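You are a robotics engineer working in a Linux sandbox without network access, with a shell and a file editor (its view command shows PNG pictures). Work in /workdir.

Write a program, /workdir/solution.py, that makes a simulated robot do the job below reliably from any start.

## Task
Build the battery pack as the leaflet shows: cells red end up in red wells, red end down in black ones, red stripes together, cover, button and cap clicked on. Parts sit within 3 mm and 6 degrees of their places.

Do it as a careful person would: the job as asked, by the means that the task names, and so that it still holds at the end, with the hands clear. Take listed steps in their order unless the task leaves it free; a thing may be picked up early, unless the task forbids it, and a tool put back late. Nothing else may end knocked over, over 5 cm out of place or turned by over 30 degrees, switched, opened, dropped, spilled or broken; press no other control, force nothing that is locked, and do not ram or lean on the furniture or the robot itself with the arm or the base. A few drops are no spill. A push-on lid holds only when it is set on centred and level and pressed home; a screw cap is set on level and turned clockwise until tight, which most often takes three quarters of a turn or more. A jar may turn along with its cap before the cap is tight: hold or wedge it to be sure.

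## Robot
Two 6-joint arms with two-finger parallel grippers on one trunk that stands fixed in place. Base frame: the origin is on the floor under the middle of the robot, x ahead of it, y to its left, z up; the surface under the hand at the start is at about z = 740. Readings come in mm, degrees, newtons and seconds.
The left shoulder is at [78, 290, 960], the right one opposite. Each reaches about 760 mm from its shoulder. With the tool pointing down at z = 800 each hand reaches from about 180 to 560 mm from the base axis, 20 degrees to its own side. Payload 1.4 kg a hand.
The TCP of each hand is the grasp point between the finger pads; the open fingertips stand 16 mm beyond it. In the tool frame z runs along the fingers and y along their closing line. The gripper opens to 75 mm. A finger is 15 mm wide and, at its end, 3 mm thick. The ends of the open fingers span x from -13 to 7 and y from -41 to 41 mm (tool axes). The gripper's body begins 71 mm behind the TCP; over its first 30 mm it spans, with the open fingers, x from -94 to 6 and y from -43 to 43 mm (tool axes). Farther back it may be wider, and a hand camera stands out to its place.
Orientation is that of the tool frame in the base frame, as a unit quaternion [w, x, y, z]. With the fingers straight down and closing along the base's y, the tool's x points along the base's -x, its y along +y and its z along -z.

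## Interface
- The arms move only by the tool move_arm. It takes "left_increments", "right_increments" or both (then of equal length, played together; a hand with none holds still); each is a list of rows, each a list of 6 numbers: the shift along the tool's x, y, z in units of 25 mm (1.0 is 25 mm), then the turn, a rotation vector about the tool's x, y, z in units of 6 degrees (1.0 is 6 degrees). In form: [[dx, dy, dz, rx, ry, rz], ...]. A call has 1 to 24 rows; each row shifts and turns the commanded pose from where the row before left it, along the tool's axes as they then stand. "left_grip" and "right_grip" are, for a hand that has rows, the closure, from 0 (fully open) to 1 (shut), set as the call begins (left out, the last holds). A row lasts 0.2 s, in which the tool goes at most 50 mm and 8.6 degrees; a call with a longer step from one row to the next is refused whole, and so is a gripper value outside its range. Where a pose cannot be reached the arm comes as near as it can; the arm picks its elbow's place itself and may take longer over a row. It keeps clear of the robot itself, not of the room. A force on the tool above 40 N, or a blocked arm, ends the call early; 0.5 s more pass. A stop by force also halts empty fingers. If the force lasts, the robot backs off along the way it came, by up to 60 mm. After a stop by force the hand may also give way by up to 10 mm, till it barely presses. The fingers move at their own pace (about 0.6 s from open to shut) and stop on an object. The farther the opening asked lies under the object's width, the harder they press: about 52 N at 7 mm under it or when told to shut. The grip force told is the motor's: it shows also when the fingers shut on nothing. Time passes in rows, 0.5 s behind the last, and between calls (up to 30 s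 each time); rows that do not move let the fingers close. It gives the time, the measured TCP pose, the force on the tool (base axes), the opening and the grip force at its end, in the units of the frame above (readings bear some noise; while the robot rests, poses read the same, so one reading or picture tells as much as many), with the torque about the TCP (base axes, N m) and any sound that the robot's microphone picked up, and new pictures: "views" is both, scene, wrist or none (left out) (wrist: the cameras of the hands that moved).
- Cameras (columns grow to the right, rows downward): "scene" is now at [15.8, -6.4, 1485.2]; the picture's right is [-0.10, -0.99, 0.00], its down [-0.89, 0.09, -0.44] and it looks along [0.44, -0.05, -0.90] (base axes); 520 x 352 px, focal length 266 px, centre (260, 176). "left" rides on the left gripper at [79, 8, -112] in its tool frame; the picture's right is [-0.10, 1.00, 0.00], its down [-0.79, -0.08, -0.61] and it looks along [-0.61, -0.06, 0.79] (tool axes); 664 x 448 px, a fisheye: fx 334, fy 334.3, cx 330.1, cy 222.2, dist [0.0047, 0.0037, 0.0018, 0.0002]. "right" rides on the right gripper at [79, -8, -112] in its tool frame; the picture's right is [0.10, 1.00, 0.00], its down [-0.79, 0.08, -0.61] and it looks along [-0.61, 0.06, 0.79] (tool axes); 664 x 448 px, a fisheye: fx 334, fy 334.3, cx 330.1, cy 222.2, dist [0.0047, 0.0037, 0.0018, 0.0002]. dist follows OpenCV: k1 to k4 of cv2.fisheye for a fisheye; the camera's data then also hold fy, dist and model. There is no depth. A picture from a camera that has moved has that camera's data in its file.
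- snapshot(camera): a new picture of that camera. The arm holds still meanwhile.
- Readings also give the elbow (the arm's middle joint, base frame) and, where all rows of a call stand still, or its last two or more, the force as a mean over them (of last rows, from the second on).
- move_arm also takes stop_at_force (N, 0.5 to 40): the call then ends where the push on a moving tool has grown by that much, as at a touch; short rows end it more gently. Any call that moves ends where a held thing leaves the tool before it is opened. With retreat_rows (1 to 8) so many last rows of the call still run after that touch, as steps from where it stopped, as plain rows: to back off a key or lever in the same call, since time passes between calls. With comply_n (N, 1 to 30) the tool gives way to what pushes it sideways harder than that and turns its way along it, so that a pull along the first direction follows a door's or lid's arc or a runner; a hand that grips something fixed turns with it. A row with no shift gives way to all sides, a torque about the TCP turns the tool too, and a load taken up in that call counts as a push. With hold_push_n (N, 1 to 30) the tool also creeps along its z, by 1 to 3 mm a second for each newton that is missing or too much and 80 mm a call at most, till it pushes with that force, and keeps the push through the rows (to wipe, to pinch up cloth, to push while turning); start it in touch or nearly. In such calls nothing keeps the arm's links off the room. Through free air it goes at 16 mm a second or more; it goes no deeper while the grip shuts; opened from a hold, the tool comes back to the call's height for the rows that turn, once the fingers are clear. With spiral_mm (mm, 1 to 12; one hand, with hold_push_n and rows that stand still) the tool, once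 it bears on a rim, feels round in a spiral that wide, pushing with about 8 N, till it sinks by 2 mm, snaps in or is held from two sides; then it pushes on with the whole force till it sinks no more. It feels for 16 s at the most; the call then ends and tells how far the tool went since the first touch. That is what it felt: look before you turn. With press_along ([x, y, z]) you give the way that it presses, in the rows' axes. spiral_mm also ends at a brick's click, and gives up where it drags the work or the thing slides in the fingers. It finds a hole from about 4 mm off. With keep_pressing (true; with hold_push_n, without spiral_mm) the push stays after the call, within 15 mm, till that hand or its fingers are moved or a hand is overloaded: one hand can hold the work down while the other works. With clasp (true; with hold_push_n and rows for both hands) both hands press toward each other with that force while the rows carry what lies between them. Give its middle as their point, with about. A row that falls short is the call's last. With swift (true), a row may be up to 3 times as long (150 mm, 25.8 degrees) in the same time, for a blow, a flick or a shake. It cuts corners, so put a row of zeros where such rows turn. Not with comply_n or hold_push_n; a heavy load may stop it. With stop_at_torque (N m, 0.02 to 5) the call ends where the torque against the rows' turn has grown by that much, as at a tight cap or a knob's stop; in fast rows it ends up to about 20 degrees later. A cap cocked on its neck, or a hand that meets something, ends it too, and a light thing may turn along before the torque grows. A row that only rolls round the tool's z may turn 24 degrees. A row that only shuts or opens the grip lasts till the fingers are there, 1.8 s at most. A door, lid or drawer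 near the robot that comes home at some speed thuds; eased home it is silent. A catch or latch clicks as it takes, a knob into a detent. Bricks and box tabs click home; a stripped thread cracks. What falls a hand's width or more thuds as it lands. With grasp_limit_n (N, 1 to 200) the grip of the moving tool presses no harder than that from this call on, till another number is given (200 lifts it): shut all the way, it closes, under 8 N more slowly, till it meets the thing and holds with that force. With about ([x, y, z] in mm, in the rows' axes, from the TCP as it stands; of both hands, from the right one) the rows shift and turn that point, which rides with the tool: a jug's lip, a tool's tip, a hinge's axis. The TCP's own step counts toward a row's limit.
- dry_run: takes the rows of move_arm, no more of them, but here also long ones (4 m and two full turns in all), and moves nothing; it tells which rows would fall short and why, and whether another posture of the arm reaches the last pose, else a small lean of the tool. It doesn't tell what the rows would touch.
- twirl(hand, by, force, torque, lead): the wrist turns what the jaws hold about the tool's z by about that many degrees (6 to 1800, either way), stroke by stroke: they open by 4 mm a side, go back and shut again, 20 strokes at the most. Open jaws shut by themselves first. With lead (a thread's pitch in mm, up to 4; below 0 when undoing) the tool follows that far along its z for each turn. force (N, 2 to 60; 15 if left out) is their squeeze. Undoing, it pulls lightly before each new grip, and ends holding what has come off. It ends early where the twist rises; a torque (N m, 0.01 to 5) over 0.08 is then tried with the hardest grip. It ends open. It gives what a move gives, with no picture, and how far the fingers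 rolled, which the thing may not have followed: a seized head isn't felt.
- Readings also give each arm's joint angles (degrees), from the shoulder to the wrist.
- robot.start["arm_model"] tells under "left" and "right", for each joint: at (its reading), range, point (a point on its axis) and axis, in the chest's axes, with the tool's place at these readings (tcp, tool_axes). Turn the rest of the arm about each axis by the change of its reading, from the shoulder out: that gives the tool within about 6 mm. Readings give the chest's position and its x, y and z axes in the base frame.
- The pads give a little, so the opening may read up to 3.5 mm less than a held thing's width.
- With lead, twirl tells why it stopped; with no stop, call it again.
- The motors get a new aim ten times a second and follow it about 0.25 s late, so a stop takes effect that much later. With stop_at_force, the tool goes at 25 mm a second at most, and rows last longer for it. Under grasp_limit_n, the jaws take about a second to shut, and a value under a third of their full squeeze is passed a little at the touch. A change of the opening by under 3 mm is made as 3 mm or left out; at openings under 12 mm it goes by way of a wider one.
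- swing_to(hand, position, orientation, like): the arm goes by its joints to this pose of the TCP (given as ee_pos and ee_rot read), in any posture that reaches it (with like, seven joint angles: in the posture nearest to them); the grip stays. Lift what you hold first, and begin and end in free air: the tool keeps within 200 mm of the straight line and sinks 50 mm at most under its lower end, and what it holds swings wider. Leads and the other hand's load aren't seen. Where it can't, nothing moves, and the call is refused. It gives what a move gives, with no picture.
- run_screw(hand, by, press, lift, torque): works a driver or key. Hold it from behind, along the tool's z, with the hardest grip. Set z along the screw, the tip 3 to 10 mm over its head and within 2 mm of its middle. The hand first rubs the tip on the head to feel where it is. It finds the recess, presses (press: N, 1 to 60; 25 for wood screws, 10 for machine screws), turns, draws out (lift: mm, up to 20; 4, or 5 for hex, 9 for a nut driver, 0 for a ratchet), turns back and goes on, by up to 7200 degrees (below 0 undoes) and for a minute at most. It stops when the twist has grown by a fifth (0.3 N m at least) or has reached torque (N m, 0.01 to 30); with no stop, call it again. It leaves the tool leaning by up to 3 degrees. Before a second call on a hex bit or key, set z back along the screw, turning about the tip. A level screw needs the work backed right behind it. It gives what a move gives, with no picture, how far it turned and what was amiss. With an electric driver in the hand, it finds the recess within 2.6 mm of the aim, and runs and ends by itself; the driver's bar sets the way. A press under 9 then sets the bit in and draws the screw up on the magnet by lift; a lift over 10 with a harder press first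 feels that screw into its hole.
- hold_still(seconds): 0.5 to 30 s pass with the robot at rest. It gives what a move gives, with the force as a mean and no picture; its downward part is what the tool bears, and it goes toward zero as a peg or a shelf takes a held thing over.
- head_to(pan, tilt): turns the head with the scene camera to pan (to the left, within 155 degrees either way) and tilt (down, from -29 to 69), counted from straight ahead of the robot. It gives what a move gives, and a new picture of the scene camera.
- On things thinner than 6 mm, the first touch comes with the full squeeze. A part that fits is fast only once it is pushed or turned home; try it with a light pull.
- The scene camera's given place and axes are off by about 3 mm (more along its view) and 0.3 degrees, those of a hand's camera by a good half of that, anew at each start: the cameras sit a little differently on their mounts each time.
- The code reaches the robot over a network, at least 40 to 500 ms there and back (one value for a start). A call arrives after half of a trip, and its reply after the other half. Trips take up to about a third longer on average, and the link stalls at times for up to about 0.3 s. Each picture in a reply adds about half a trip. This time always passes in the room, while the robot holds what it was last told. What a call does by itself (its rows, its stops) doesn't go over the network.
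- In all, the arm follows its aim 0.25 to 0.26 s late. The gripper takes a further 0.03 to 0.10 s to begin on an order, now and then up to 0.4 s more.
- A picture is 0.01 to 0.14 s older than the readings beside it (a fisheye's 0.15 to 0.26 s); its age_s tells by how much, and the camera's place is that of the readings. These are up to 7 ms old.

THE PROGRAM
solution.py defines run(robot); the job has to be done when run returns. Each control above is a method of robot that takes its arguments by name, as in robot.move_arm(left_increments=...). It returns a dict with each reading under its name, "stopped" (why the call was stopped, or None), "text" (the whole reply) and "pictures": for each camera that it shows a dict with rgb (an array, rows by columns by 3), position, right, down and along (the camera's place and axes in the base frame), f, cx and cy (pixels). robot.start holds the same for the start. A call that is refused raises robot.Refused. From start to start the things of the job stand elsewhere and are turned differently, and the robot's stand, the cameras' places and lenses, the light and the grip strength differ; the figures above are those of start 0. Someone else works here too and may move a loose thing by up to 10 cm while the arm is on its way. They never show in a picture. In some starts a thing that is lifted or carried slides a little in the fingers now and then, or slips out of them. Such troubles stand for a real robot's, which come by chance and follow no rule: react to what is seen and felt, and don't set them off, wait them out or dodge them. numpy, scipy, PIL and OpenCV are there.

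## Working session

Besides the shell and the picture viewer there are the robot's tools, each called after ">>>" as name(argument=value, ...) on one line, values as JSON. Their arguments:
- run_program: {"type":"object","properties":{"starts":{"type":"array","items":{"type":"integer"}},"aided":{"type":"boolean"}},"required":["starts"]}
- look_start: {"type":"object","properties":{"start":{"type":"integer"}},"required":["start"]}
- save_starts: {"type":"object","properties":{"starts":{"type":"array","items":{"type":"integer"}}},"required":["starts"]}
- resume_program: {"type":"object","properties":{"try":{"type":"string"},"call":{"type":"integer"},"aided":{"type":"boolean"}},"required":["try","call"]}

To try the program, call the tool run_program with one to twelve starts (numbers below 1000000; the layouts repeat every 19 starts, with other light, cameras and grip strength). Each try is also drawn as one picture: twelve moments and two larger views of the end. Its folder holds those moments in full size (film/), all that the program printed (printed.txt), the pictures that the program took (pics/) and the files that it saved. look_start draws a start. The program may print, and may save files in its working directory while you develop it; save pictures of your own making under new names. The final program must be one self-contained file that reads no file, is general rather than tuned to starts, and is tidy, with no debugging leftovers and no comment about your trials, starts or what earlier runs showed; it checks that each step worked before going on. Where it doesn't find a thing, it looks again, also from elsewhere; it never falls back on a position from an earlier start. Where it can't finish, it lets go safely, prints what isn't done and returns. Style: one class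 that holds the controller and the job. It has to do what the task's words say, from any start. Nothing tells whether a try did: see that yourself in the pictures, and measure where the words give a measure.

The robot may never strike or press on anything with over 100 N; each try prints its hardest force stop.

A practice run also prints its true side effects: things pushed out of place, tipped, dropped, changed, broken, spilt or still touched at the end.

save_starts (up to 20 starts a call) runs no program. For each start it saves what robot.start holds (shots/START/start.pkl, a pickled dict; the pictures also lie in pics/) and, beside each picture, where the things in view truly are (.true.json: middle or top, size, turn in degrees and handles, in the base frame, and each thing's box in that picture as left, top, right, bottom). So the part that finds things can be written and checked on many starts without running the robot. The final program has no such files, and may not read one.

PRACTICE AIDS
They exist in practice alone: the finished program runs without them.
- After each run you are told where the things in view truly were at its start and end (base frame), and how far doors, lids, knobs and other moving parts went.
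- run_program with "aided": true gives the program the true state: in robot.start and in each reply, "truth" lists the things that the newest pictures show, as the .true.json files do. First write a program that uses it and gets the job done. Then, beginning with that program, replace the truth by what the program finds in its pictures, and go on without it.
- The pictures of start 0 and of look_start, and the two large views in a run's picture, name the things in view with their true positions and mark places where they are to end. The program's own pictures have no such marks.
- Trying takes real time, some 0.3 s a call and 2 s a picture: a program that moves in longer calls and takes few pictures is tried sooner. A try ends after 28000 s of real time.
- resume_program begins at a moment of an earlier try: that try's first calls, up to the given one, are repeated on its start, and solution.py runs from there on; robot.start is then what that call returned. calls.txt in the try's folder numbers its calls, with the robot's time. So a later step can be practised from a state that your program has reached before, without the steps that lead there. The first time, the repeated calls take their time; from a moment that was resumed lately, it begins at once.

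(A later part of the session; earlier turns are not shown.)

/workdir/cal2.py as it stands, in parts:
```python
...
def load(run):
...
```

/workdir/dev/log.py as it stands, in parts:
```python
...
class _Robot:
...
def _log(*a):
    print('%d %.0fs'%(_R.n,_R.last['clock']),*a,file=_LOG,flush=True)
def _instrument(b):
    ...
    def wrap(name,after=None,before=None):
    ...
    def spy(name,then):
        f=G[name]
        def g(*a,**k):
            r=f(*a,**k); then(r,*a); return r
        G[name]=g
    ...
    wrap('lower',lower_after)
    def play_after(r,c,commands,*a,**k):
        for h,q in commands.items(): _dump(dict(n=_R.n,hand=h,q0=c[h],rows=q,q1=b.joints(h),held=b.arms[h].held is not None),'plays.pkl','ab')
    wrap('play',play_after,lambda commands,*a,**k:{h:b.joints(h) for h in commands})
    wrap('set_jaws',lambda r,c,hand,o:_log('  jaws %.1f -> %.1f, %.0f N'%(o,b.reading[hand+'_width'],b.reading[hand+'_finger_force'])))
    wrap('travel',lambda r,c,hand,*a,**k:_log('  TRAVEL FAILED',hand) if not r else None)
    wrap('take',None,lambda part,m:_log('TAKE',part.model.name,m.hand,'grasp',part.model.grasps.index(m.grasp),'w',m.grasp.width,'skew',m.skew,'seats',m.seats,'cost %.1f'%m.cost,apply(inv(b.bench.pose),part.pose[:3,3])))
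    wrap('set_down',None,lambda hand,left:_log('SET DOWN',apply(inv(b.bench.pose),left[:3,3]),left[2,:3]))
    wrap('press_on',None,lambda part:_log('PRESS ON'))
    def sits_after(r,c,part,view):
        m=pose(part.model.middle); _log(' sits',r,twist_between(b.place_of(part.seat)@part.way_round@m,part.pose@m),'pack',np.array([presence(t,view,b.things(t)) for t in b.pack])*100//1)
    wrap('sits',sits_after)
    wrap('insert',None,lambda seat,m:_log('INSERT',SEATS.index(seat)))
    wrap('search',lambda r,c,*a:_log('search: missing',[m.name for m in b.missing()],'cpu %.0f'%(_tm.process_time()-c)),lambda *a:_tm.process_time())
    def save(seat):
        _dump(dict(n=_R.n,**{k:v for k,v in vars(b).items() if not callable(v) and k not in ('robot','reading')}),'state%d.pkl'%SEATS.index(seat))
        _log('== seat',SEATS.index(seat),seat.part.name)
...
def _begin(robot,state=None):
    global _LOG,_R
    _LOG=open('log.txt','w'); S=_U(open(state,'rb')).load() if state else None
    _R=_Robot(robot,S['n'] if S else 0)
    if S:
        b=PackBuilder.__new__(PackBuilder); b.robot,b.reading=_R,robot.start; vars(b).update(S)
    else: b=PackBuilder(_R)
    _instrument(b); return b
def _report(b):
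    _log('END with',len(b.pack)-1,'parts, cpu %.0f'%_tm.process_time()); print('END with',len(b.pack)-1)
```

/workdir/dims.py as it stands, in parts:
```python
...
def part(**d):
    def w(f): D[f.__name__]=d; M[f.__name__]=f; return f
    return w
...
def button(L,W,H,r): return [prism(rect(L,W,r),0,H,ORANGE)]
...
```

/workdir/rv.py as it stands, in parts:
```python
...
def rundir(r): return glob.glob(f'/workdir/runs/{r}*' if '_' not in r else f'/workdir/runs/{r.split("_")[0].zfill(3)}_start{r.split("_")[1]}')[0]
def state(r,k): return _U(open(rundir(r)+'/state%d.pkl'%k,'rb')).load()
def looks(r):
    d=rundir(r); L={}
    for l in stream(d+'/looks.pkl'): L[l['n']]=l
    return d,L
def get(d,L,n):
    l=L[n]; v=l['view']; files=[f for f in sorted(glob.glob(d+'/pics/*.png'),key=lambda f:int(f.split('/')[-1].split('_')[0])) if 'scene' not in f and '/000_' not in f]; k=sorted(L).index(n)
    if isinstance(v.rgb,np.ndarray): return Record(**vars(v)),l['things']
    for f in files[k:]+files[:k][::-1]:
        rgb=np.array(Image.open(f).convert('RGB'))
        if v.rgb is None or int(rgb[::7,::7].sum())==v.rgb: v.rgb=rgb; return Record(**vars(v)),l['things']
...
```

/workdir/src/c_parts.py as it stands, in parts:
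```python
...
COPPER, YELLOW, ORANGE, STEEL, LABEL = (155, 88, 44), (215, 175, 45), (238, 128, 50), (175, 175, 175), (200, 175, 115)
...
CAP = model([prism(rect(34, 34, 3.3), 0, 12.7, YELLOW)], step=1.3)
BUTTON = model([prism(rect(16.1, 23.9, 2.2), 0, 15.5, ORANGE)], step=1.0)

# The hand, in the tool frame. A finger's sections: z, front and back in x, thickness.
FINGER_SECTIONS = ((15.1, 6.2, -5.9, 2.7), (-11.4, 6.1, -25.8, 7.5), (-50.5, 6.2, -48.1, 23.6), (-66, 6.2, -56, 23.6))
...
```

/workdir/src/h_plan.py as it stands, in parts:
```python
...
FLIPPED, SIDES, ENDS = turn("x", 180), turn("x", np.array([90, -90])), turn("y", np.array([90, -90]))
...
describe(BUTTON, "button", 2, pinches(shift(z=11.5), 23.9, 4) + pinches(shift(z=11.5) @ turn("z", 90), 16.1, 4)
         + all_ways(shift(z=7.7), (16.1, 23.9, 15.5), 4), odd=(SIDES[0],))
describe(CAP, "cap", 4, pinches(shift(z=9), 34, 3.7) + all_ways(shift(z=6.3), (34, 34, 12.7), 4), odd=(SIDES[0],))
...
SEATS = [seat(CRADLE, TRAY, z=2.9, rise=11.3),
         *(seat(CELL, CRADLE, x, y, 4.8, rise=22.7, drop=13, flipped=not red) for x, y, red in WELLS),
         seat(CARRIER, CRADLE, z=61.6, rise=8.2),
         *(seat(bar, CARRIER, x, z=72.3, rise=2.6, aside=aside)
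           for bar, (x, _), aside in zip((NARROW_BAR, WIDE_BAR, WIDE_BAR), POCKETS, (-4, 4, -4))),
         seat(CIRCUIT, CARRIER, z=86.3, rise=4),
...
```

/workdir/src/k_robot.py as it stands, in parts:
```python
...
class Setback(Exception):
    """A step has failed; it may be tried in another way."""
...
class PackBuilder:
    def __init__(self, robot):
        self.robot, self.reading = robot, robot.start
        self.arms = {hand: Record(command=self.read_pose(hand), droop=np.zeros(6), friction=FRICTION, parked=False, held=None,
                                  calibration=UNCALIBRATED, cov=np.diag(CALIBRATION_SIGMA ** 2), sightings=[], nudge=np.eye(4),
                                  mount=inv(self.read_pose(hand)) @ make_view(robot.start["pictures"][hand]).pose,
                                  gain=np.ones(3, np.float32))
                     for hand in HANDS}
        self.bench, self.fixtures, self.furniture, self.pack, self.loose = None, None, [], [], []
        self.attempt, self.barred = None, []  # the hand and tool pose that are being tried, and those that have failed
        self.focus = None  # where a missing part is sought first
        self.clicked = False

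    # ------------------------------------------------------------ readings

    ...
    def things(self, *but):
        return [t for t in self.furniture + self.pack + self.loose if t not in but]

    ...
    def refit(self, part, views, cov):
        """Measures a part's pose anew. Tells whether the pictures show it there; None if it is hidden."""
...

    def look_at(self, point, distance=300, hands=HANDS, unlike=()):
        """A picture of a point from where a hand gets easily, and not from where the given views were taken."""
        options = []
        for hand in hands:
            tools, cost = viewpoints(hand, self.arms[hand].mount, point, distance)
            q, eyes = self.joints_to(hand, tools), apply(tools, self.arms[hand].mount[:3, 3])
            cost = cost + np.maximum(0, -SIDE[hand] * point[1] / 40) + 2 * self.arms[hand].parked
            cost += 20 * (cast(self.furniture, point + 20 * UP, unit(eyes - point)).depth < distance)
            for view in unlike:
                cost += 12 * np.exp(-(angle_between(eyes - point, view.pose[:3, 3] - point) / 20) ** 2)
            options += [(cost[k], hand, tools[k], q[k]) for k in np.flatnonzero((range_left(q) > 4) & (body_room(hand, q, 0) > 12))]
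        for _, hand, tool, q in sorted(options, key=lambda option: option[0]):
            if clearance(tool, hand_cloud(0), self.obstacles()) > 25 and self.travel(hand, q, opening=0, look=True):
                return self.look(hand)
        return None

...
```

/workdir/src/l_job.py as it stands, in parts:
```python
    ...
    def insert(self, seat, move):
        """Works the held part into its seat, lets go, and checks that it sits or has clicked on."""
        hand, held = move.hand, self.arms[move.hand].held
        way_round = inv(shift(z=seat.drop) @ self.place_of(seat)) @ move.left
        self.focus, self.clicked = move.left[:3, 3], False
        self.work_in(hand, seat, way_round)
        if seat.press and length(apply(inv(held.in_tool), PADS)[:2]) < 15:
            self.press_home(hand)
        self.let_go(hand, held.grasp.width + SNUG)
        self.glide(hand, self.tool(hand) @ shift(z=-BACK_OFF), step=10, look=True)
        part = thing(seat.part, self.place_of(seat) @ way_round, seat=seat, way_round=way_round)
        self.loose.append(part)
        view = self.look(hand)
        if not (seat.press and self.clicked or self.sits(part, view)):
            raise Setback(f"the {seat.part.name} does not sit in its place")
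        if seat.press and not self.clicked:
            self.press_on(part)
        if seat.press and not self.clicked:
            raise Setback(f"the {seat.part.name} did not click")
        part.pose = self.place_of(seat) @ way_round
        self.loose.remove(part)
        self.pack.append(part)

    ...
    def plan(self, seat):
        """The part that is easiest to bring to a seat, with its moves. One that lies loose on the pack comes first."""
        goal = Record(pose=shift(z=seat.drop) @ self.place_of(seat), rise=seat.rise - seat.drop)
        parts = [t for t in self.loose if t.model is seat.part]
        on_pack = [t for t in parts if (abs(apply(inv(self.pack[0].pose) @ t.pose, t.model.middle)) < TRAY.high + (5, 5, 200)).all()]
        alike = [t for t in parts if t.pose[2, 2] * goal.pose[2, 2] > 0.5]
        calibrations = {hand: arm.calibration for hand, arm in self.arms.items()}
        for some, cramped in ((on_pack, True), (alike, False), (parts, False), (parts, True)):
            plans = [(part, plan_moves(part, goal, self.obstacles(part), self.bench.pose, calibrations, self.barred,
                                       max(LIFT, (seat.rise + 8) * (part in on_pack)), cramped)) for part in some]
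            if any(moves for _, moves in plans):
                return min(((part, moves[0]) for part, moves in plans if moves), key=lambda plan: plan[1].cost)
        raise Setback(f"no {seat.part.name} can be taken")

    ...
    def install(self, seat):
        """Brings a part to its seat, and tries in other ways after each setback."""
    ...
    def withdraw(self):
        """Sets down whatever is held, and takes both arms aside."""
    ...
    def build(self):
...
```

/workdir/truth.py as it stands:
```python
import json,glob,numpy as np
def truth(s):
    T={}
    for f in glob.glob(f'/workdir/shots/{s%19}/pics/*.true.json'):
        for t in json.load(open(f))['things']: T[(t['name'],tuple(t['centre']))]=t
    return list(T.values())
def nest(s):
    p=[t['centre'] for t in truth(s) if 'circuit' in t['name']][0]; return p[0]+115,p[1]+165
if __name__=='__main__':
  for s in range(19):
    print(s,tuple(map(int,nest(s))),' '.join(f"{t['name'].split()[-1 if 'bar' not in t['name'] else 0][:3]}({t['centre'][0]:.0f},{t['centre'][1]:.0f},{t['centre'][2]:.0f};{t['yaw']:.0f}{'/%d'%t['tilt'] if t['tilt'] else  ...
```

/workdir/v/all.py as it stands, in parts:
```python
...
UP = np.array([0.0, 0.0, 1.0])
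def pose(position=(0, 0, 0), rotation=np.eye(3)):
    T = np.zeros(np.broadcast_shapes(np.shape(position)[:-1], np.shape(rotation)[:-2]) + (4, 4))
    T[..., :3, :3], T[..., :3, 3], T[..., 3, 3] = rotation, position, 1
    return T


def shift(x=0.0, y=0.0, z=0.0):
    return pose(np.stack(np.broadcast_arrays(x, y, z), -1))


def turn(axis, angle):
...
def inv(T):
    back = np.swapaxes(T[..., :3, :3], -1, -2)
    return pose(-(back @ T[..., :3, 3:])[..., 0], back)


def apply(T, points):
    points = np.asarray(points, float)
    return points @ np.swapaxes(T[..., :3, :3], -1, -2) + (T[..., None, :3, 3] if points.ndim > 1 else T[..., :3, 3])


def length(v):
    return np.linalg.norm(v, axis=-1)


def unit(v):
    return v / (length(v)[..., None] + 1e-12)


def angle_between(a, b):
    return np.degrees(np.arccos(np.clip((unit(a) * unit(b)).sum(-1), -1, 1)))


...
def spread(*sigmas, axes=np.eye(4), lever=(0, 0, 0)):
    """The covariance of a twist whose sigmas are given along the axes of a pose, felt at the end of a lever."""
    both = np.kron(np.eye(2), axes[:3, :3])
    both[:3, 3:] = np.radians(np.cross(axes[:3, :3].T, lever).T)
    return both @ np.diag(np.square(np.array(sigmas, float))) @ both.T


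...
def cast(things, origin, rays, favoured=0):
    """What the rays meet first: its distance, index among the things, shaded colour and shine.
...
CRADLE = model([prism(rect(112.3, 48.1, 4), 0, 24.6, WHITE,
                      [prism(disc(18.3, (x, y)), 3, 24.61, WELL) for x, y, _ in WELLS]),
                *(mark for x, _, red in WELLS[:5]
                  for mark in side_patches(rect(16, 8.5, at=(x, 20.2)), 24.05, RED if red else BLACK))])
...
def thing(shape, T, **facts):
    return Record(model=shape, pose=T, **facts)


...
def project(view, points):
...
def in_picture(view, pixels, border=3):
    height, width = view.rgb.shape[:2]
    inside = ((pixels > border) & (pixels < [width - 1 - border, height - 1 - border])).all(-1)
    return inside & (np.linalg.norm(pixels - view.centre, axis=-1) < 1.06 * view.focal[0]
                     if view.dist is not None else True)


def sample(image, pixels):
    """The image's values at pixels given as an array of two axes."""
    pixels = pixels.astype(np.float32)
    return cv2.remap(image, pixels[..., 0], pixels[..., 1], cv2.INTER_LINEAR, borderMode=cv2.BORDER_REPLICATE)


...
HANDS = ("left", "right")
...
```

```bash
cd /workdir && cat rv.py; cat lg.sh; cat pt.py; cat pd.py | head -40; ls runs | tail -30; ls v | wc -l
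```

```text
# viewing a run's looks: rv.py RUN n[:model][,scale] ...
from lib import *
exec(open('/workdir/dev/log.py').read())
from PIL import Image
def stream(f):
    out=[]
    with open(f,'rb') as h:
        while True:
            try: out.append(_U(h).load())
            except EOFError: return out
def rundir(r): return glob.glob(f'/workdir/runs/{r}*' if '_' not in r else f'/workdir/runs/{r.split("_")[0].zfill(3)}_start{r.split("_")[1]}')[0]
def state(r,k): return _U(open(rundir(r)+'/state%d.pkl'%k,'rb')).load()
def looks(r):
    d=rundir(r); L={}
    for l in stream(d+'/looks.pkl'): L[l['n']]=l
    return d,L
def get(d,L,n):
    l=L[n]; v=l['view']; files=[f for f in sorted(glob.glob(d+'/pics/*.png'),key=lambda f:int(f.split('/')[-1].split('_')[0])) if 'scene' not in f and '/000_' not in f]; k=sorted(L).index(n)
    if isinstance(v.rgb,np.ndarray): return Record(**vars(v)),l['things']
    for f in files[k:]+files[:k][::-1]:
        rgb=np.array(Image.open(f).convert('RGB'))
        if v.rgb is None or int(rgb[::7,::7].sum())==v.rgb: v.rgb=rgb; return Record(**vars(v)),l['things']
if __name__=='__main__':
    d,L=looks(sys.argv[1]); ims=[]; sc=float(_os.environ.get('SC',2.2)); size=(int(_os.environ.get('W',620)),int(_os.environ.get('H',500)))
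    for a in sys.argv[2:]:
        n=int(a.rstrip('r')); v,things=get(d,L,n); hand=v.blockers[:3]; held=v.blockers[3:]; v.blockers=hand
        parts=held+[t for t in things if hasattr(t.model,'name') or t.model is TRAY]
        tool=hand[2].pose; at=apply(tool,(0,0,float(_os.environ.get('Z',35))))
        ims.append(overlay(v,[] if a.endswith('r') else parts,[t for t in things if t not in parts],sc=sc,size=size if sc>1 else None,at=at,lab=a))
    tile(ims,min(len(ims),int(_os.environ.get('C',3))))
#!/bin/bash
# lg.sh RUN START [from-seat] : main events
f=$(ls -d runs/$(printf %03d $1)_start$2)/log.txt
sed -n "/== seat ${3:-0} /,\$p" $f | grep -E "TAKE|sits|PRESS|SLID|lower|push|press|SOUND|SETB|STOP|SET D|search|NOT|FAIL|END|Error|jaws 0" | cut -c1-170 | sed 's/  */ /g'
from fv import *
if __name__=='__main__':
  for s in map(int,sys.argv[1:]):
    D=survey_data(s); loose=found(s); b=D['bench']; fur=furn(D)+[thing(FIXTURES,b),thing(TRUNK,np.eye(4))]; pack=[]; cal={h:D['arms'][h][0] for h in HANDS}; out=[]; t0=time.time(); tm=0
    for st in SEATS:
        T=b@st.place; c=[t for t in loose if t.model is st.part]
        part=min(c,key=lambda t:angle_between(t.pose[:3,2],T[:3,2])//45*1000+length(t.pose[:3,3]-T[:3,3]))
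        t1=time.time(); loose.remove(part)
        plan=plan_moves(part,Record(pose=shift(z=st.drop)@T,rise=st.rise-st.drop),fur+pack+loose,b,cal,[]); tm=max(tm,time.time()-t1)
        pack.append(thing(st.part,T))
        def d(m):
            a,z=(angle_between(stages(m.grasp,P)[0][:3,2],-UP) for P in (m.taken,m.left))
            return m.hand[0]+('%.0f'%z if abs(a-z)<5 else '%.0f>%.0f'%(a,z))+('w%.0f'%m.grasp.width if st.part in (COVER,CRADLE,CARRIER) and m.grasp.width not in (48,47.6,57) else '')+('s%d'%m.skew if m.skew else '')
        out.append((st.part.name[:3]+':' if st.part is not CELL else '')+('NONE' if plan is None else '+'.join(map(d,plan))+('(%.0f)'%plan[0].cost if plan[0].cost>7 else '')))
    print(s,'%.0fs max %.1f'%(time.time()-t0,tm),' '.join(out),flush=True)
from fv import *
s=int(sys.argv[1]); name=sys.argv[2]
D=survey_data(s); loose=found(s); b=D['bench']; fur=furn(D)+[thing(FIXTURES,b)]; pack=[]; cal={h:D['arms'][h][0] for h in HANDS}
NAMES={id(v):k for k,v in list(globals().items()) if isinstance(v,Record) and k.isupper()}
for st in SEATS:
    T=b@st.place; c=[t for t in loose if t.model is st.part]
    part=min(c,key=lambda t:angle_between(t.pose[:3,2],T[:3,2])//45*1000+length(t.pose[:3,3]-T[:3,3])); loose.remove(part)
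    if st.part.name.startswith(name) or name.isdigit() and st is SEATS[int(name)]: break
    pack.append(thing(st.part,T))
things=fur+pack+loose; shape=part.model
print('part',part.pose[:3,3],heading(part.pose[:3,0]),part.pose[:3,2], 'bench',apply(inv(b),part.pose[:3,3]))
for h in HANDS:
  for i,g in enumerate(shape.grasps):
    for k,tn in enumerate(shape.turns):
      for sk in shape.skews if g.width<THIN else [0]:
        tool=stages(g,part.pose@tn,sk)[0]
        if tool[2,2]>-0.2 or abs(tool[2,1])>.3: continue
        q=joints_for(h,inv(shoulder_error(h,cal[h]))@tool)-cal[h][6:12]
        st=tool@shift(z=-np.array([0,15,50])); pc=part_cloud(shape,inv(g.held))
        if range_left(q)>0: print(h,i,k,sk,g.width,tool[:3,2],q.round(),'%.1f'%posture_cost(h,cal[h],tool,25),[ (NAMES[id(t.model)], round(float(clearance(st,hand_cloud(g.opening),[t],14).min()))) for t in things if clearance(st,hand_cloud(g.opening),[t],14).min()<4],[NAMES[id(t.model)] for t in things if t.model not in FLOORS and clearance(tool,pc,[t],14)<3])
014_start0
014_start1
014_start10
014_start4
015_start0
015_start2
015_start3
015_start5
016_start1
016_start11
016_start13
016_start14
016_start18
016_start2
016_start3
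016_start6
016_start8
016_start9
017_start19
017_start20
017_start23
017_start24
017_start26
017_start29
017_start30
017_start31
017_start34
017_start35
017_start36
017_start37
33
```

```bash
cd /workdir && ./lg.sh 017 24 17 | cut -c1-150 | head -80
```

```text
ls: cannot access 'runs/015_start24': No such file or directory
sed: can't read /log.txt: No such file or directory
```

```bash
cd /workdir && ./lg.sh 17 24 17 | cut -c1-130 | head -40; cat lib.py | head -60
```

```text
291 843s TAKE button right grasp 35 w 16.1 skew 0 seats True cost 6.2 [434. 77.9 -11.8]
296 857s jaws 0.0 -> 14.8, 57 N
297 859s look r 0.95/57 jump [-0.7 -2.2 -0.6] held 0.32 [-0.7 -0. 0.1 0. 0. -0. ] SLID
300 869s lower False height 5.4 off [-1. 2.1]
301 875s push 4 N moved [ 2.4 -1.7 0.4 0.5 0.1 -0.2] F [1 2 2]
304 880s lower False height 5.4 off [-1.1 3.3]
305 887s push 4 N moved [-0.5 2.8 0.4 1. 0.8 0.5] F [-1 0 2]
308 892s lower False height 5.6 off [-1. 6.1]
309 898s push 4 N moved [-1.7 0.5 -0.1 -0.2 0.7 0. ] F [ 0 -1 3]
312 904s lower False height 4.7 off [-0.7 -0.4]
313 910s push 4 N moved [-2. -1. -3.4 0.1 1.9 0. ] F [-2 -1 1]
314 912s look r 0.76/258 jump [ 0. 1.1 -0.2] held 0.48 [-2.6 0.1 -0.8 -0.2 -6.2 0.3] SLID
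314 912s lower True height 2.1 off [-0.6 -0.1]
315 915s push 15 N moved [ 0.6 -0.9 -0.5 0.1 0.1 -0.1] F [-4 -2 2]
316 918s push 24 N moved [-0.9 1.1 0.1 0.1 0. 0.1] F [-2 -2 2]
317 922s push 30 N moved [-1. 0.8 -0. -0.1 -0.1 -0.1] F [-4 -3 2]
320 926s sits True [-1. 0.5 0.4 1.1 -1.4 -1. ] pack [nan nan nan nan nan nan nan nan nan nan nan nan nan nan nan nan nan 98.]
320 926s PRESS ON
324 942s push 15 N moved [-2.7 0.9 -1.2 0.5 0.5 -0. ] F [ 3 -1 1]
325 945s push 24 N moved [-1.3 0.2 -0.7 0.1 -0. 0.3] F [1 1 2]
326 948s push 30 N moved [ 0. -0.4 -0.3 0.4 -0.2 0.2] F [-4 2 3]
327 950s SETBACK the button did not click
327 950s TAKE button left grasp 16 w 16.1 skew 0 seats True cost 5.5 [40.6 -0.3 97.7]
331 958s jaws 0.0 -> 14.8, 56 N
336 971s lower False height 5.2 off [2.4 0.1]
337 977s push 4 N moved [-1.3 2.4 -0.8 0.6 0.8 0.2] F [1 0 1]
340 982s look l 0.79/286 jump [-0.2 0.5 0.3] held 0.68 [ 2.1 -0.4 0.1 1.3 1.5 2.2] SLID
340 982s lower False height 5.6 off [ 0.9 -0.3]
341 988s push 4 N moved [-2.4 0.9 -0.2 0.7 1. 2.3] F [0 1 1]
345 997s lower False height 5.5 off [0.8 2.7]
346 1003s push 4 N moved [-5.5 2.8 -0.1 0.9 1.1 -0.1] F [0 1 3]
349 1009s lower False height 5.0 off [ 0.2 -0.3]
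350 1015s push 4 N moved [-1.8 0.3 -2.9 0.3 0.6 -0.3] F [-5 5 -1]
351 1017s look l 0.80/311 jump [-0.5 -1.3 -0.2] held 0.62 [ 1.9 -0.4 -1.7 0.6 11.8 3.6] SLID
351 1017s lower True height 2.4 off [ 0.1 -0.7]
352 1020s push 15 N moved [-0.2 0.8 -1.2 -0.1 0.3 -0.1] F [-2 1 1]
353 1023s push 24 N moved [-0.1 -0.2 0.5 -0.1 -0.1 0.1] F [ 5 -5 1]
354 1026s push 30 N moved [-1.2 -2.2 0. 0. 0.1 -0.1] F [ 1 -1 0]
357 1031s sits True [ 0.5 0.3 -1.3 0.5 -0. 1.5] pack [nan nan nan nan nan nan nan nan nan nan nan nan nan nan nan nan nan 96.]
357 1031s PRESS ON
import glob,pickle,time,sys
exec(compile(''.join(open(f).read() for f in sorted(glob.glob('/workdir/src/*.py'))),'/workdir/v/all.py','exec'))
open('/workdir/v/all.py','w').write(''.join(open(f).read() for f in sorted(glob.glob('/workdir/src/*.py'))))
from truth import truth,nest
np.set_printoptions(suppress=True,precision=1,linewidth=200)
def overlay(view,things,others=(),sc=3,size=None,at=None,lab=None):
    im=cv2.resize((255*(view.rgb[...,::-1]/255.)**.75).astype('u1'),None,fx=sc,fy=sc,interpolation=cv2.INTER_CUBIC)
    if len(things):
        e=expected_edges(view,things,others,most=3000)
        for p in e.pixels: cv2.circle(im,tuple(np.round(((p+.5)*sc-.5)*4).astype(int)),3,(255,0,255),-1,cv2.LINE_AA,2)
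    if size:
        c=(project(view,apply(things[0].pose,things[0].model.middle) if at is None else np.array(at,float))*sc).astype(int)
        im=cv2.getRectSubPix(im,size,(float(c[0]),float(c[1])))
    im=im[::-1,::-1].copy() if view.dist is not None else im
    if lab is not None: cv2.putText(im,str(lab),(3,14),0,.5,(0,0,0),3); cv2.putText(im,str(lab),(3,14),0,.5,(0,255,255))
    return im
def tile(ims,cols,out='/workdir/v/a.png'):
    ims=list(ims)
    while len(ims)%cols: ims.append(ims[0]*0)
    cv2.imwrite(out,np.vstack([np.hstack(ims[i:i+cols]) for i in range(0,len(ims),cols)]))
def survey_data(s):
    D=pickle.load(open(glob.glob(f'/workdir/runs/0{"09" if s<10 else "10"}_start{s}/survey.pkl')[0],'rb'))
    for v in D['V']: v.blockers=hand_things(v.tool,v.opening)
    D['scene'].blockers=[]
    D['fix']=D['bench']@inv(shift(*nest(s),752)@turn('z',-90))   # true frame -> frame of the run
    return D
```

```bash
cd /workdir && cat crops.py; python - <<'E'
import pickle,numpy as np
R=pickle.load(open('v/rib.pkl','rb'))
from collections import Counter
print(Counter(r[0] for r in R))
print([ (r[1],r[2]) for r in R if r[0]=='017_24'][:60])
E
```

```text
# crops.py MODEL scale size RUN:n ... : raw crops round a part
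import os
from rv import *
ims=[]; cache={}
for a in sys.argv[4:]:
    r,n=a.split(':'); d,L=cache.setdefault(r,None) or looks(r); cache[r]=(d,L)
    n=min(L,key=lambda k:abs(k-int(n))); v,things=get(d,L,n); M=globals()[sys.argv[1]]
    c=[t for t in v.blockers[3:]+things if t.model is M]
    if not c: continue
    t=min(c,key=lambda t:length(t.pose[:3,3]-v.pose[:3,3])); s=int(sys.argv[3])
    ims.append(overlay(v,[],[],sc=float(sys.argv[2]),size=(s,s),at=apply(t.pose,M.middle),lab='%s:%d'%(r,n)))
tile(ims,min(len(ims),int(os.environ.get('C',5))))
Counter({'017_24': 34, '016_18': 24, '016_14': 5, '017_30': 5, '017_19': 4, '017_31': 4, '017_35': 4, '017_37': 4, '016_2': 3, '016_9': 3, '017_34': 3, '016_13': 2, '016_6': 2, '016_8': 2, '017_23': 2, '017_26': 2, '017_29': 2, '017_36': 2, '016_3': 1})
[(293, 0), (294, 0), (320, 0), (328, 0), (329, 0), (357, 0), (366, 0), (367, 0), (381, 0), (390, 0), (391, 0), (406, 0), (413, 0), (414, 0), (429, 0), (438, 0), (439, 0), (453, 0), (460, 0), (461, 0), (475, 0), (483, 0), (484, 0), (498, 0), (506, 0), (507, 0), (521, 0), (529, 0), (544, 0), (552, 0), (553, 0), (567, 0), (574, 0), (589, 0)]
```

```bash
cd /workdir && C=5 python crops.py BUTTON 5 300 17_24:293 17_24:294 17_24:320 17_24:328 17_24:329 17_24:357 17_24:366 17_24:390 17_24:413 17_24:438 17_30:300 17_19:300 17_31:300 17_35:330 17_37:300
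```

```text
(no output)
```

View /workdir/v/a.png

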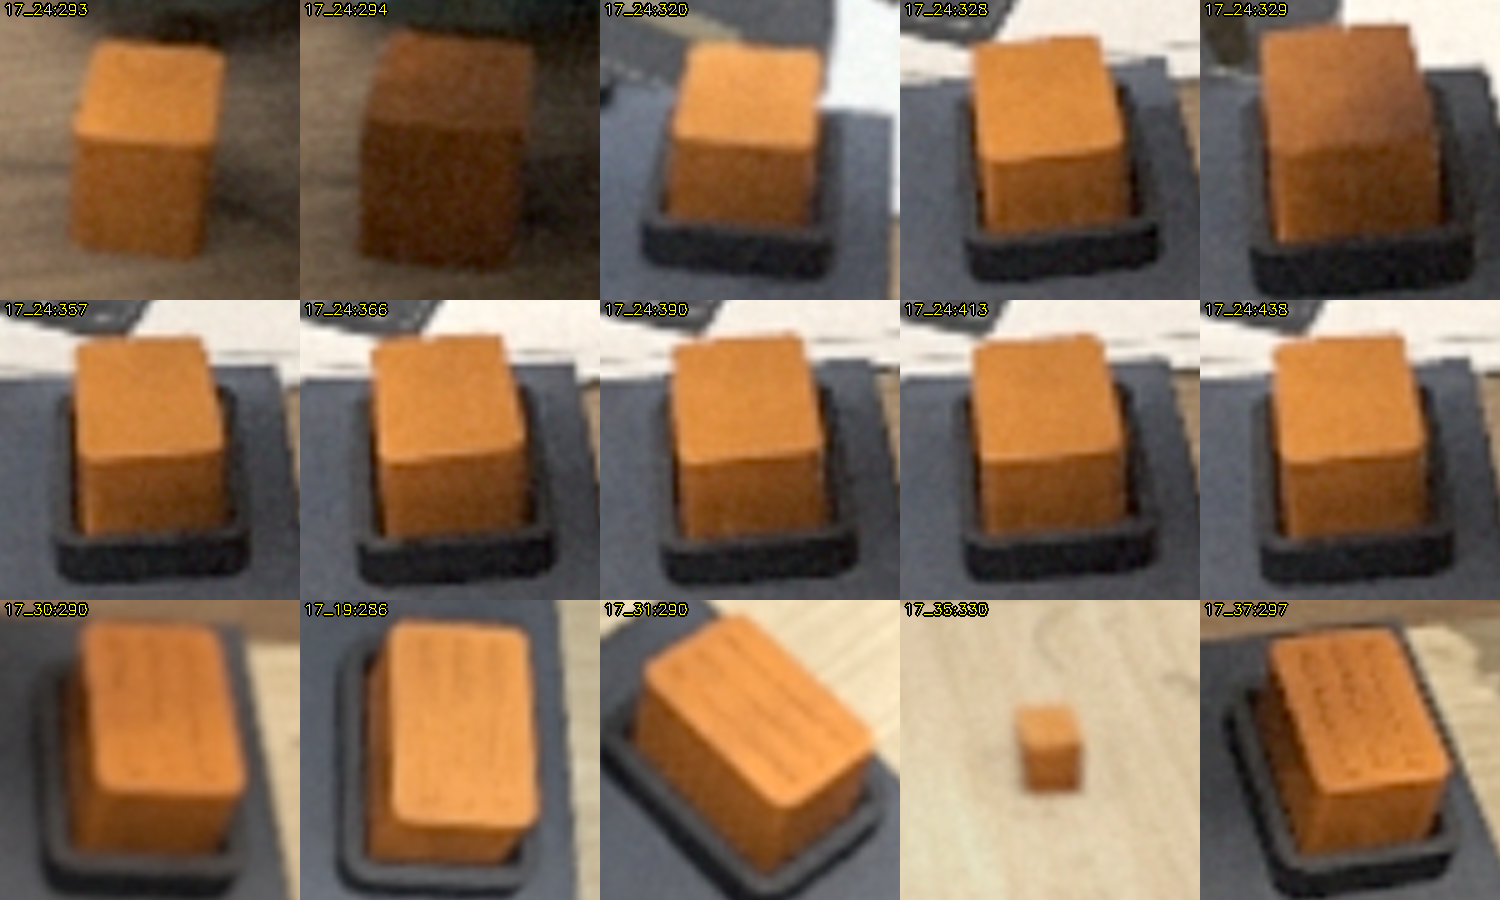

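```bash
cd /workdir && cp -r src src_v3 && cat >> src/f_find.py <<'E'
E
python - <<'E'
import re
s=open('/workdir/src/f_find.py').read().rstrip('\n')+'\n'
s+='''

def ribbing(face, view, things):
    """How strongly ribs show along the y of a face, in percent of its brightness; nan unless the view looks across them."""
    across = np.arange(-5.75, 5.8, 0.25)
    points = apply(face, np.stack(np.meshgrid(across, np.arange(-8.0, 9), 0), -1)[:, :, 0])
    pixels, eye, toward = project(view, points), view.pose[:3, 3], unit(apply(inv(face), view.pose[:3, 3]))
    rays = points[::4].reshape(-1, 3) - eye
    shows = (cast([*things, *view.blockers], eye, unit(rays)).depth > length(rays) - 3).reshape(-1, len(across)).all(0)
    if toward[2] < 0.35 or abs(toward[0]) < 0.45 or shows.mean() < 0.65 or not in_picture(view, pixels).all():
        return np.nan
    profile = np.log(sample(view.rgb[..., :2].sum(-1, np.float32), pixels) + 20).mean(0)
    phase = 2 * np.pi * across / RIB_PITCH
    terms = np.c_[np.sin(phase), np.cos(phase), np.vander(across, 4)]
    return 100 * length(np.linalg.lstsq(terms[shows], profile[shows], rcond=None)[0][:2])


'''
open('/workdir/src/f_find.py','w').write(s)
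s=open('/workdir/src/c_parts.py').read()
s=s.replace("0, 15.5, ORANGE)], step=1.0)\n","0, 15.5, ORANGE)], step=1.0)\nRIB_PITCH = 4.0  # three low ribs run along the button's top\n")
open('/workdir/src/c_parts.py','w').write(s)
E
cat > rib.py <<'E'
from rv import *
for d in sorted(glob.glob('runs/01[67]_*')):
    r=d[5:8]+'_'+d.split('start')[1]; d,L=looks(r); out=[]
    for n,l in L.items():
        c=[t for t in l['things'] if t.model is BUTTON]
        if c and length(c[0].pose[:3,3]-l['view'].pose[:3,3])<260 and l['tag']=='refit' and l['things'][-1].model is BUTTON:
            v,th=get(d,L,n); part=th[-1]
            s=np.array([ribbing(part.pose@pose(BUTTON.middle)@turn('y',90*k)@shift(z=7.8),v,th) for k in range(4)])
            if np.isfinite(s).any(): out.append('%d:%s'%(n,' '.join('%.1f'%x if np.isfinite(x) else '-' for x in s)))
    print(r,' | '.join(out[:12]))
E
python rib.py
```

```text
016_1 
016_11 
016_13 
016_14 
016_18 263:6.7 - - 1.1 | 266:7.2 - - 0.5 | 269:7.1 - - 1.1 | 272:7.0 0.8 - - | 275:6.8 - - 0.2 | 278:7.0 - - 0.6 | 281:7.0 - - 0.3 | 284:7.0 - - 1.4 | 287:6.9 1.2 - - | 290:6.8 - - 1.8 | 293:6.8 0.6 - - | 296:7.0 - - 1.3
016_2 
016_3 
016_6 
016_8 
016_9 
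017_19 261:- - - 0.8 | 262:0.8 - - 0.1
017_20 
017_23 
017_24 460:0.1 - - 1.0 | 461:0.7 - - 7.4 | 475:0.4 - - 1.1 | 483:0.3 - - 0.9 | 484:0.0 - - 4.1 | 498:0.1 - - 2.0
017_26 
017_29 
017_30 260:2.5 - - 0.1 | 261:4.5 - - 0.1 | 273:4.4 - - 1.2
017_31 261:9.0 0.4 - - | 262:9.9 0.6 - -
017_34 
017_35 
017_36 
017_37 260:4.5 - - 0.2 | 261:5.8 - - 0.9
```

```bash
cd /workdir && C=5 python crops.py BUTTON 5 300 17_19:261 17_19:262 17_24:460 17_24:461 17_24:475 17_24:483 17_24:484 17_24:498 17_30:260 17_37:260
```

```text
(no output)
```

View /workdir/v/a.png

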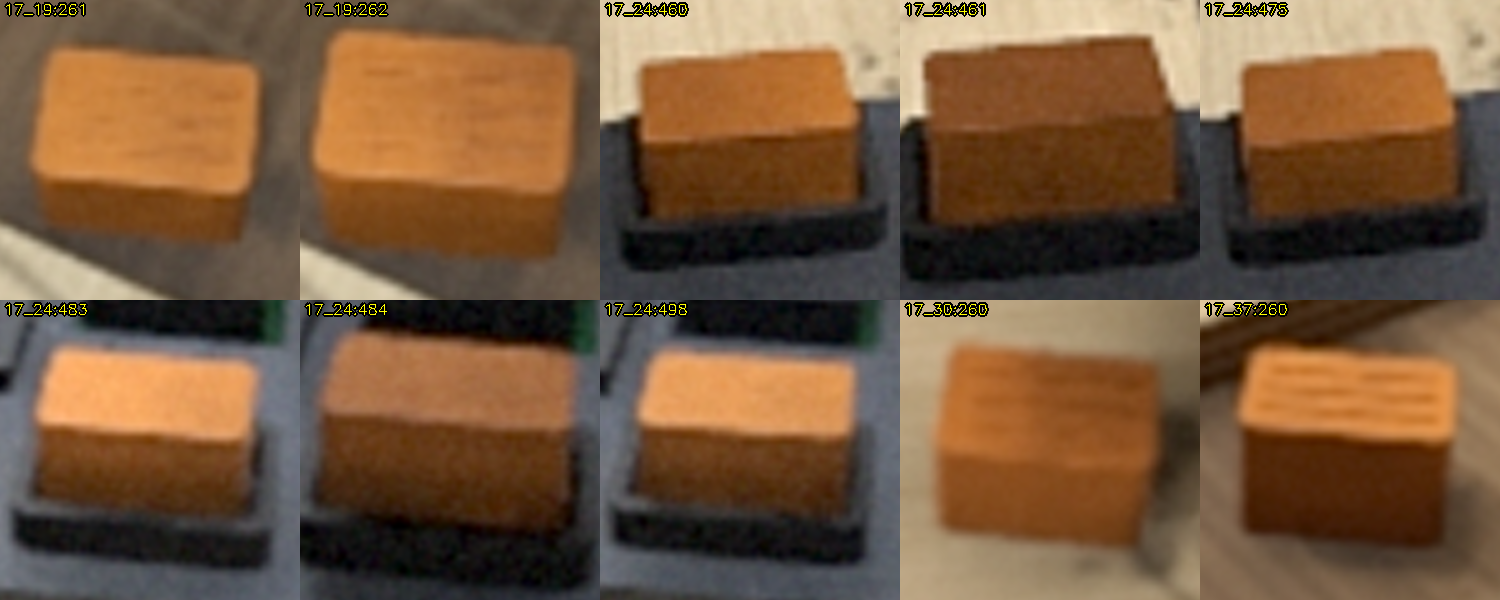

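```bash
cd /workdir && python - <<'E'
s=open('/workdir/src/f_find.py').read()
a=s.index('def ribbing')
s=s[:a]+'''def ribbing(button, view, others):
    """How strongly ribs show along the button's top, in percent of its brightness; nan unless the view looks across them."""
    face, across = button.pose @ shift(z=BUTTON.high[2]), np.arange(-7, 7.1, 0.25)
    points, eye = apply(face, np.stack(np.meshgrid(across, np.arange(-8.0, 9), 0), -1)[:, :, 0]), view.pose[:3, 3]
    hidden = cast([button, *others, *view.blockers], eye, unit(points[::4].reshape(-1, 3) - eye)).thing != 0
    clear = np.convolve(np.pad(hidden.reshape(-1, len(across)).any(0), 5, constant_values=True), np.ones(11), "valid") == 0
    pixels, toward = project(view, points), unit(apply(inv(face), eye))
    if toward[2] < 0.35 or abs(toward[0]) < 0.55 or clear.sum() < 26 or not in_picture(view, pixels).all():
        return np.nan
    profile = np.log(sample(view.rgb[..., :2].sum(-1, np.float32), pixels) + 20).mean(0)
    phase = 2 * np.pi * across / RIB_PITCH
    terms = np.c_[np.sin(phase), np.cos(phase), np.vander(across, clear.sum() // 11)]
    return 100 * length(np.linalg.lstsq(terms[clear], profile[clear], rcond=None)[0][:2])


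'''
open('/workdir/src/f_find.py','w').write(s)
s=open('/workdir/rib.py').read()
s=s.replace("ribbing(part.pose@pose(BUTTON.middle)@turn('y',90*k)@shift(z=7.8),v,th)","ribbing(thing(BUTTON,part.pose@pose(BUTTON.middle)@turn('y',90*k)@pose(-BUTTON.middle)),v,th[:-1])").replace("    print(r,","    if out: print(r,")
open('/workdir/rib.py','w').write(s)
E
python rib.py
```

```text
016_18 263:6.7 - - 1.1 | 266:7.1 - - 0.5 | 269:7.1 - - 1.1 | 272:7.0 0.8 - - | 275:6.8 - - 0.2 | 278:7.0 - - 0.6 | 281:7.0 - - 0.3 | 284:7.0 - - 1.4 | 287:6.9 1.2 - - | 290:6.8 - - 1.8 | 293:6.8 0.6 - - | 296:7.0 - - 1.3
017_19 261:- - - 0.9 | 262:- - - 0.2
017_24 460:0.1 - - 0.7 | 461:0.7 - - 0.9 | 475:0.3 - - 0.7 | 483:0.2 - - 1.3 | 484:0.0 - - - | 498:0.1 - - 0.9
017_30 260:2.5 - - 0.1 | 261:4.5 - - 0.1 | 273:4.4 - - 0.1
017_31 261:9.0 0.5 - - | 262:10.0 0.6 - -
017_37 260:4.4 - - 0.2 | 261:5.8 - - -
```

```bash
cd /workdir && python - <<'E'
s=open('/workdir/src/k_robot.py').read()
s=s.replace('''    def look_at(self, point, distance=300, hands=HANDS, unlike=()):
        """A picture of a point from where a hand gets easily, and not from where the given views were taken."""''','''    def look_at(self, point, distance=300, hands=HANDS, unlike=(), side=None):
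        """A picture of a point from where a hand gets easily: from a given side, or not from where the given views were taken."""''')
s=s.replace('''            for view in unlike:
''','''            cost += 0 if side is None else (angle_between(eyes - point, side) / 6) ** 2
            for view in unlike:
''')
s=s.replace('''        self.clicked = False

''','''        self.clicked, self.unclicked = False, None  # whether a click was heard, and the part that sat but gave none

''')
s+='''
    def find_top(self, button):
        """The button's long faces are alike but for the ribs on its top. Turns its frame to the likeliest of them."""
        rolls = pose(BUTTON.middle) @ turn("y", np.arange(0, 360, 90)) @ pose(-BUTTON.middle)
        scores = np.full(4, np.nan)
        for corner in sorted((button.pose @ turn("y", np.arange(45, 360, 90)))[:, :3, 2], key=lambda corner: corner[0]):
            if corner[2] > -0.3 and not (scores > 3.2).any():
                view = self.look_at(apply(button.pose, BUTTON.middle), 175, side=unit(corner * (1, 1, 0)) + UP)
                if view and self.refit(button, [view], spread(1.5, 1.5, 0.5, 0.7, 0.7, 2)):
                    scores = np.fmax(scores, [ribbing(thing(BUTTON, T), view, self.things(button)) for T in button.pose @ rolls])
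        merit = np.nan_to_num(np.maximum(scores - 2.2, -1.2)) + (-3 if button is self.unclicked else 1.5, 0, -0.2, 0)
        button.pose, self.unclicked = button.pose @ rolls[merit.argmax()], None
'''
open('/workdir/src/k_robot.py','w').write(s)
s=open('/workdir/src/l_job.py').read()
s=s.replace('''            raise Setback(f"the {seat.part.name} did not click")''','''            self.unclicked = part
            raise Setback(f"the {seat.part.name} did not click")''')
s=s.replace('''        parts = [t for t in self.loose if t.model is seat.part]
''','''        parts = [t for t in self.loose if t.model is seat.part]
        if seat.part is BUTTON and parts:
            self.find_top(*parts)
''')
open('/workdir/src/l_job.py','w').write(s)
s=open('/workdir/src/h_plan.py').read()
s=s.replace("(16.1, 23.9, 15.5), 4), odd=(SIDES[0],))","(16.1, 23.9, 15.5), 4), odd=(SIDES[0], ENDS[0]))")
open('/workdir/src/h_plan.py','w').write(s)
s=open('/workdir/dev/log.py').read()
s=s.replace("    wrap('press_on',","    spy('ribbing',lambda r,*a:_log('   ribs %.1f'%r) if r==r else None)\n    wrap('find_top',lambda r,c,part:_log('TOP',part.pose[:3,2]))\n    wrap('press_on',")
s=s.replace("b=PackBuilder.__new__(PackBuilder); b.robot,b.reading=_R,robot.start; vars(b).update(S)","b=PackBuilder.__new__(PackBuilder); b.robot,b.reading=_R,robot.start; b.unclicked=None; vars(b).update(S)")
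open('/workdir/dev/log.py','w').write(s)
E
cat > dev/res.py <<'E'
def run(robot):
    b=_begin(robot,_STATE)
    try:
        try:
            for seat in SEATS[len(b.pack)-1:_UPTO]: b.install(seat)
        except Stuck as e: print('Stuck',e)
        finally: b.withdraw()
    except Exception: _log(_tb.format_exc()); print(_tb.format_exc()[-600:])
    _report(b)
E
cat > res.sh <<'E'
#!/bin/bash
# res.sh RUN_START SEAT UPTO [extra dev files] : builds a resuming solution, prints the call number
cd /workdir; d=$(python -c "from rv import *; print(rundir('$1'))"); n=$(python -c "from rv import *; print(state('$1',$2)['n'])")
echo "_STATE='$d/state$2.pkl'; _UPTO=$3" > v/args.py; shift 3
./build.sh dev/log.py v/args.py dev/res.py "$@"; echo $d call $n; sed -n "$((n-1)),$((n+2))p" $d/calls.txt | cut -c1-100
E
chmod +x res.sh; ./res.sh 17_24 17 19; python - <<'E'
from rv import *
S=state('17_20',0)
for t in S['loose']:
    if t.model is CRADLE: print(t.pose)
print(S['bench'].pose)
E
```

```text
2013 solution.py
/workdir/runs/017_start24 call 291
290 840.5 s move_arm
291 842.8 s move_arm
292 847.2 s move_arm
293 851.3 s move_arm
[[  0.    1.   -0.3 189.1]
 [ -1.    0.   -0.  374.9]
 [ -0.    0.3   1.  747.5]
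 [  0.    0.    0.    1. ]]
[[  0.    1.   -0.  382.6]
 [ -1.    0.   -0.   40.4]
 [ -0.    0.    1.  753.8]
 [  0.    0.    0.    1. ]]
```

>>> look_start(start=20)

```text
clock: 0.0
left_ee_pos: [339.6, 273.1, 965.9]
left_ee_rot: [-0.012, 0.0, 1.0, -0.002]
left_ft_force: [0.4, 0.4, 0.6]
left_moment: [0.01, -0.02, -0.01]
left_width: 75.0
left_finger_force: 0.1
left_joint angles: [4.6, 12.9, 0.0, 93.7, 74.8, 89.7, 4.6]
left_elbow: [139.0, 294.0, 1216.9]
right_ee_pos: [267.5, -50.6, 966.3]
right_ee_rot: [-0.003, -0.001, 1.0, -0.005]
right_ft_force: [0.0, 0.2, -0.4]
right_moment: [-0.03, -0.03, -0.04]
right_width: 75.0
right_finger_force: 0.1
right_joint angles: [44.9, 18.8, 0.0, 85.8, 76.1, 90.2, 44.7]
right_elbow: [134.0, -225.9, 1209.9]
chest position: [0.0, 0.2, 960.0]
chest axes: [[1.0, 0.0, 0.0], [0.0, 1.0, 0.0], [0.0, 0.0, 1.0]]
head pan, tilt: [3.6, 65.8]
pictures: runs/018_start20/pics/000_scene.png, runs/018_start20/pics/000_right.png, runs/018_start20/pics/000_left.png
```

>>> resume_program(try="017_start24", call=291, aided=true)

```text
start 24: the program ran to its end; ended at 847 s after 1 calls; force stops 0; side effects: none; picture: runs/019_start24/film.png
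truly, at the start (base frame, mm): cell cradle middle [552.0, 181.0, 764.0], turned 119.0 degrees; lithium cell middle [384.0, 184.0, 784.0], turned -90.0 degrees; lithium cell middle [438.0, 184.0, 784.0], turned -90.0 degrees; lithium cell middle [384.0, 234.0, 784.0], turned -90.0 degrees; lithium cell middle [470.0, 231.0, 784.0], turned -98.0 degrees; lithium cell middle [335.0, 274.0, 784.0], turned 59.0 degrees; lithium cell middle [438.0, 284.0, 784.0], turned -90.0 degrees; lithium cell middle [384.0, 334.0, 784.0], turned -90.0 degrees; lithium cell middle [438.0, 334.0, 784.0], turned -90.0 degrees; lithium cell middle [360.0, 432.0, 784.0], turned 14.0 degrees; lithium cell middle [438.0, 384.0, 784.0], turned -90.0 degrees; contact carrier middle [486.0, -125.0, 767.0], turned 23.0 degrees; narrow bus bar middle [337.0, -352.0, 759.0], turned -115.0 degrees; wide bus bar middle [333.0, -236.0, 759.0], turned -88.0 degrees; wide bus bar middle [331.0, -294.0, 759.0], turned -52.0 degrees; circuit board middle [371.0, -121.0, 770.0], turned -90.0 degrees
truly, at the end (base frame, mm): circuit board middle [485.0, 45.0, 847.0], turned -90.0 degrees; pack cover middle [486.0, 45.0, 811.0], turned -90.0 degrees; latch button middle [564.0, -389.0, 748.0], turned -114.0 degrees; terminal cap middle [454.0, -263.0, 758.0], turned 17.0 degrees
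py", line 2009, in run
    for seat in SEATS[len(b.pack)-1:_UPTO]: b.install(seat)
                                            ~~~~~~~~~^^^^^^
  File "solution.py", line 1935, in g
    c=before(*a,**k) if before else None
      ~~~~~~^^^^^^^^
  File "solution.py", line 1991, in save
    _dump(dict(n=_R.n,**{k:v for k,v in vars(b).items() if not callable(v) and k not in ('robot','reading')}),'state%d.pkl'%SEATS.index(seat))
          ~~~~^^^^^^^^^^^^^^^^^^^^^^^^^^^^^^^^^^^^^^^^^^^^^^^^^^^^^^^^^^^^^^^^^^^^^^^^^^^^^^^^^^^^^^^^^^^^^^^
TypeError: dict() got multiple values for keyword argument 'n'

END with 17
```

View /workdir/runs/018_start20/pics/000_scene.png

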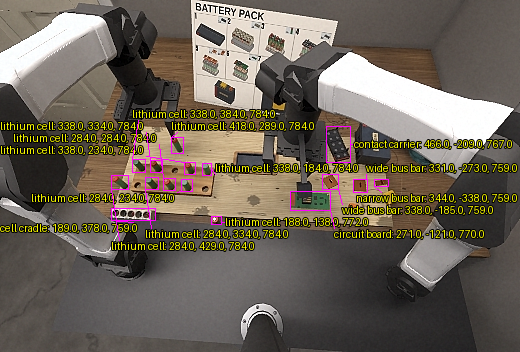

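```bash
cd /workdir && sed -i "s/_R=_Robot(robot,S\['n'\] if S else 0)/_R=_Robot(robot,S.pop('n') if S else 0)/" dev/log.py && ./res.sh 17_24 17 19 | head -2
```

```text
2013 solution.py
/workdir/runs/017_start24 call 291
```

>>> resume_program(try="017_start24", call=291, aided=true)

```text
start 24: the program ran to its end; ended at 1172 s after 111 calls; force stops 0; side effects: none; picture: runs/020_start24/film.png
truly, at the start (base frame, mm): cell cradle middle [552.0, 181.0, 764.0], turned 119.0 degrees; lithium cell middle [384.0, 184.0, 784.0], turned -90.0 degrees; lithium cell middle [438.0, 184.0, 784.0], turned -90.0 degrees; lithium cell middle [384.0, 234.0, 784.0], turned -90.0 degrees; lithium cell middle [470.0, 231.0, 784.0], turned -98.0 degrees; lithium cell middle [335.0, 274.0, 784.0], turned 59.0 degrees; lithium cell middle [438.0, 284.0, 784.0], turned -90.0 degrees; lithium cell middle [384.0, 334.0, 784.0], turned -90.0 degrees; lithium cell middle [438.0, 334.0, 784.0], turned -90.0 degrees; lithium cell middle [360.0, 432.0, 784.0], turned 14.0 degrees; lithium cell middle [438.0, 384.0, 784.0], turned -90.0 degrees; contact carrier middle [486.0, -125.0, 767.0], turned 23.0 degrees; narrow bus bar middle [337.0, -352.0, 759.0], turned -115.0 degrees; wide bus bar middle [333.0, -236.0, 759.0], turned -88.0 degrees; wide bus bar middle [331.0, -294.0, 759.0], turned -52.0 degrees; circuit board middle [371.0, -121.0, 770.0], turned -90.0 degrees
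truly, at the end (base frame, mm): pack cover middle [487.0, 44.0, 811.0], turned -90.0 degrees; latch button middle [487.0, 2.0, 857.0], turned 91.0 degrees; terminal cap middle [486.0, 55.0, 855.0], turned 0.0 degrees
END with 19
```

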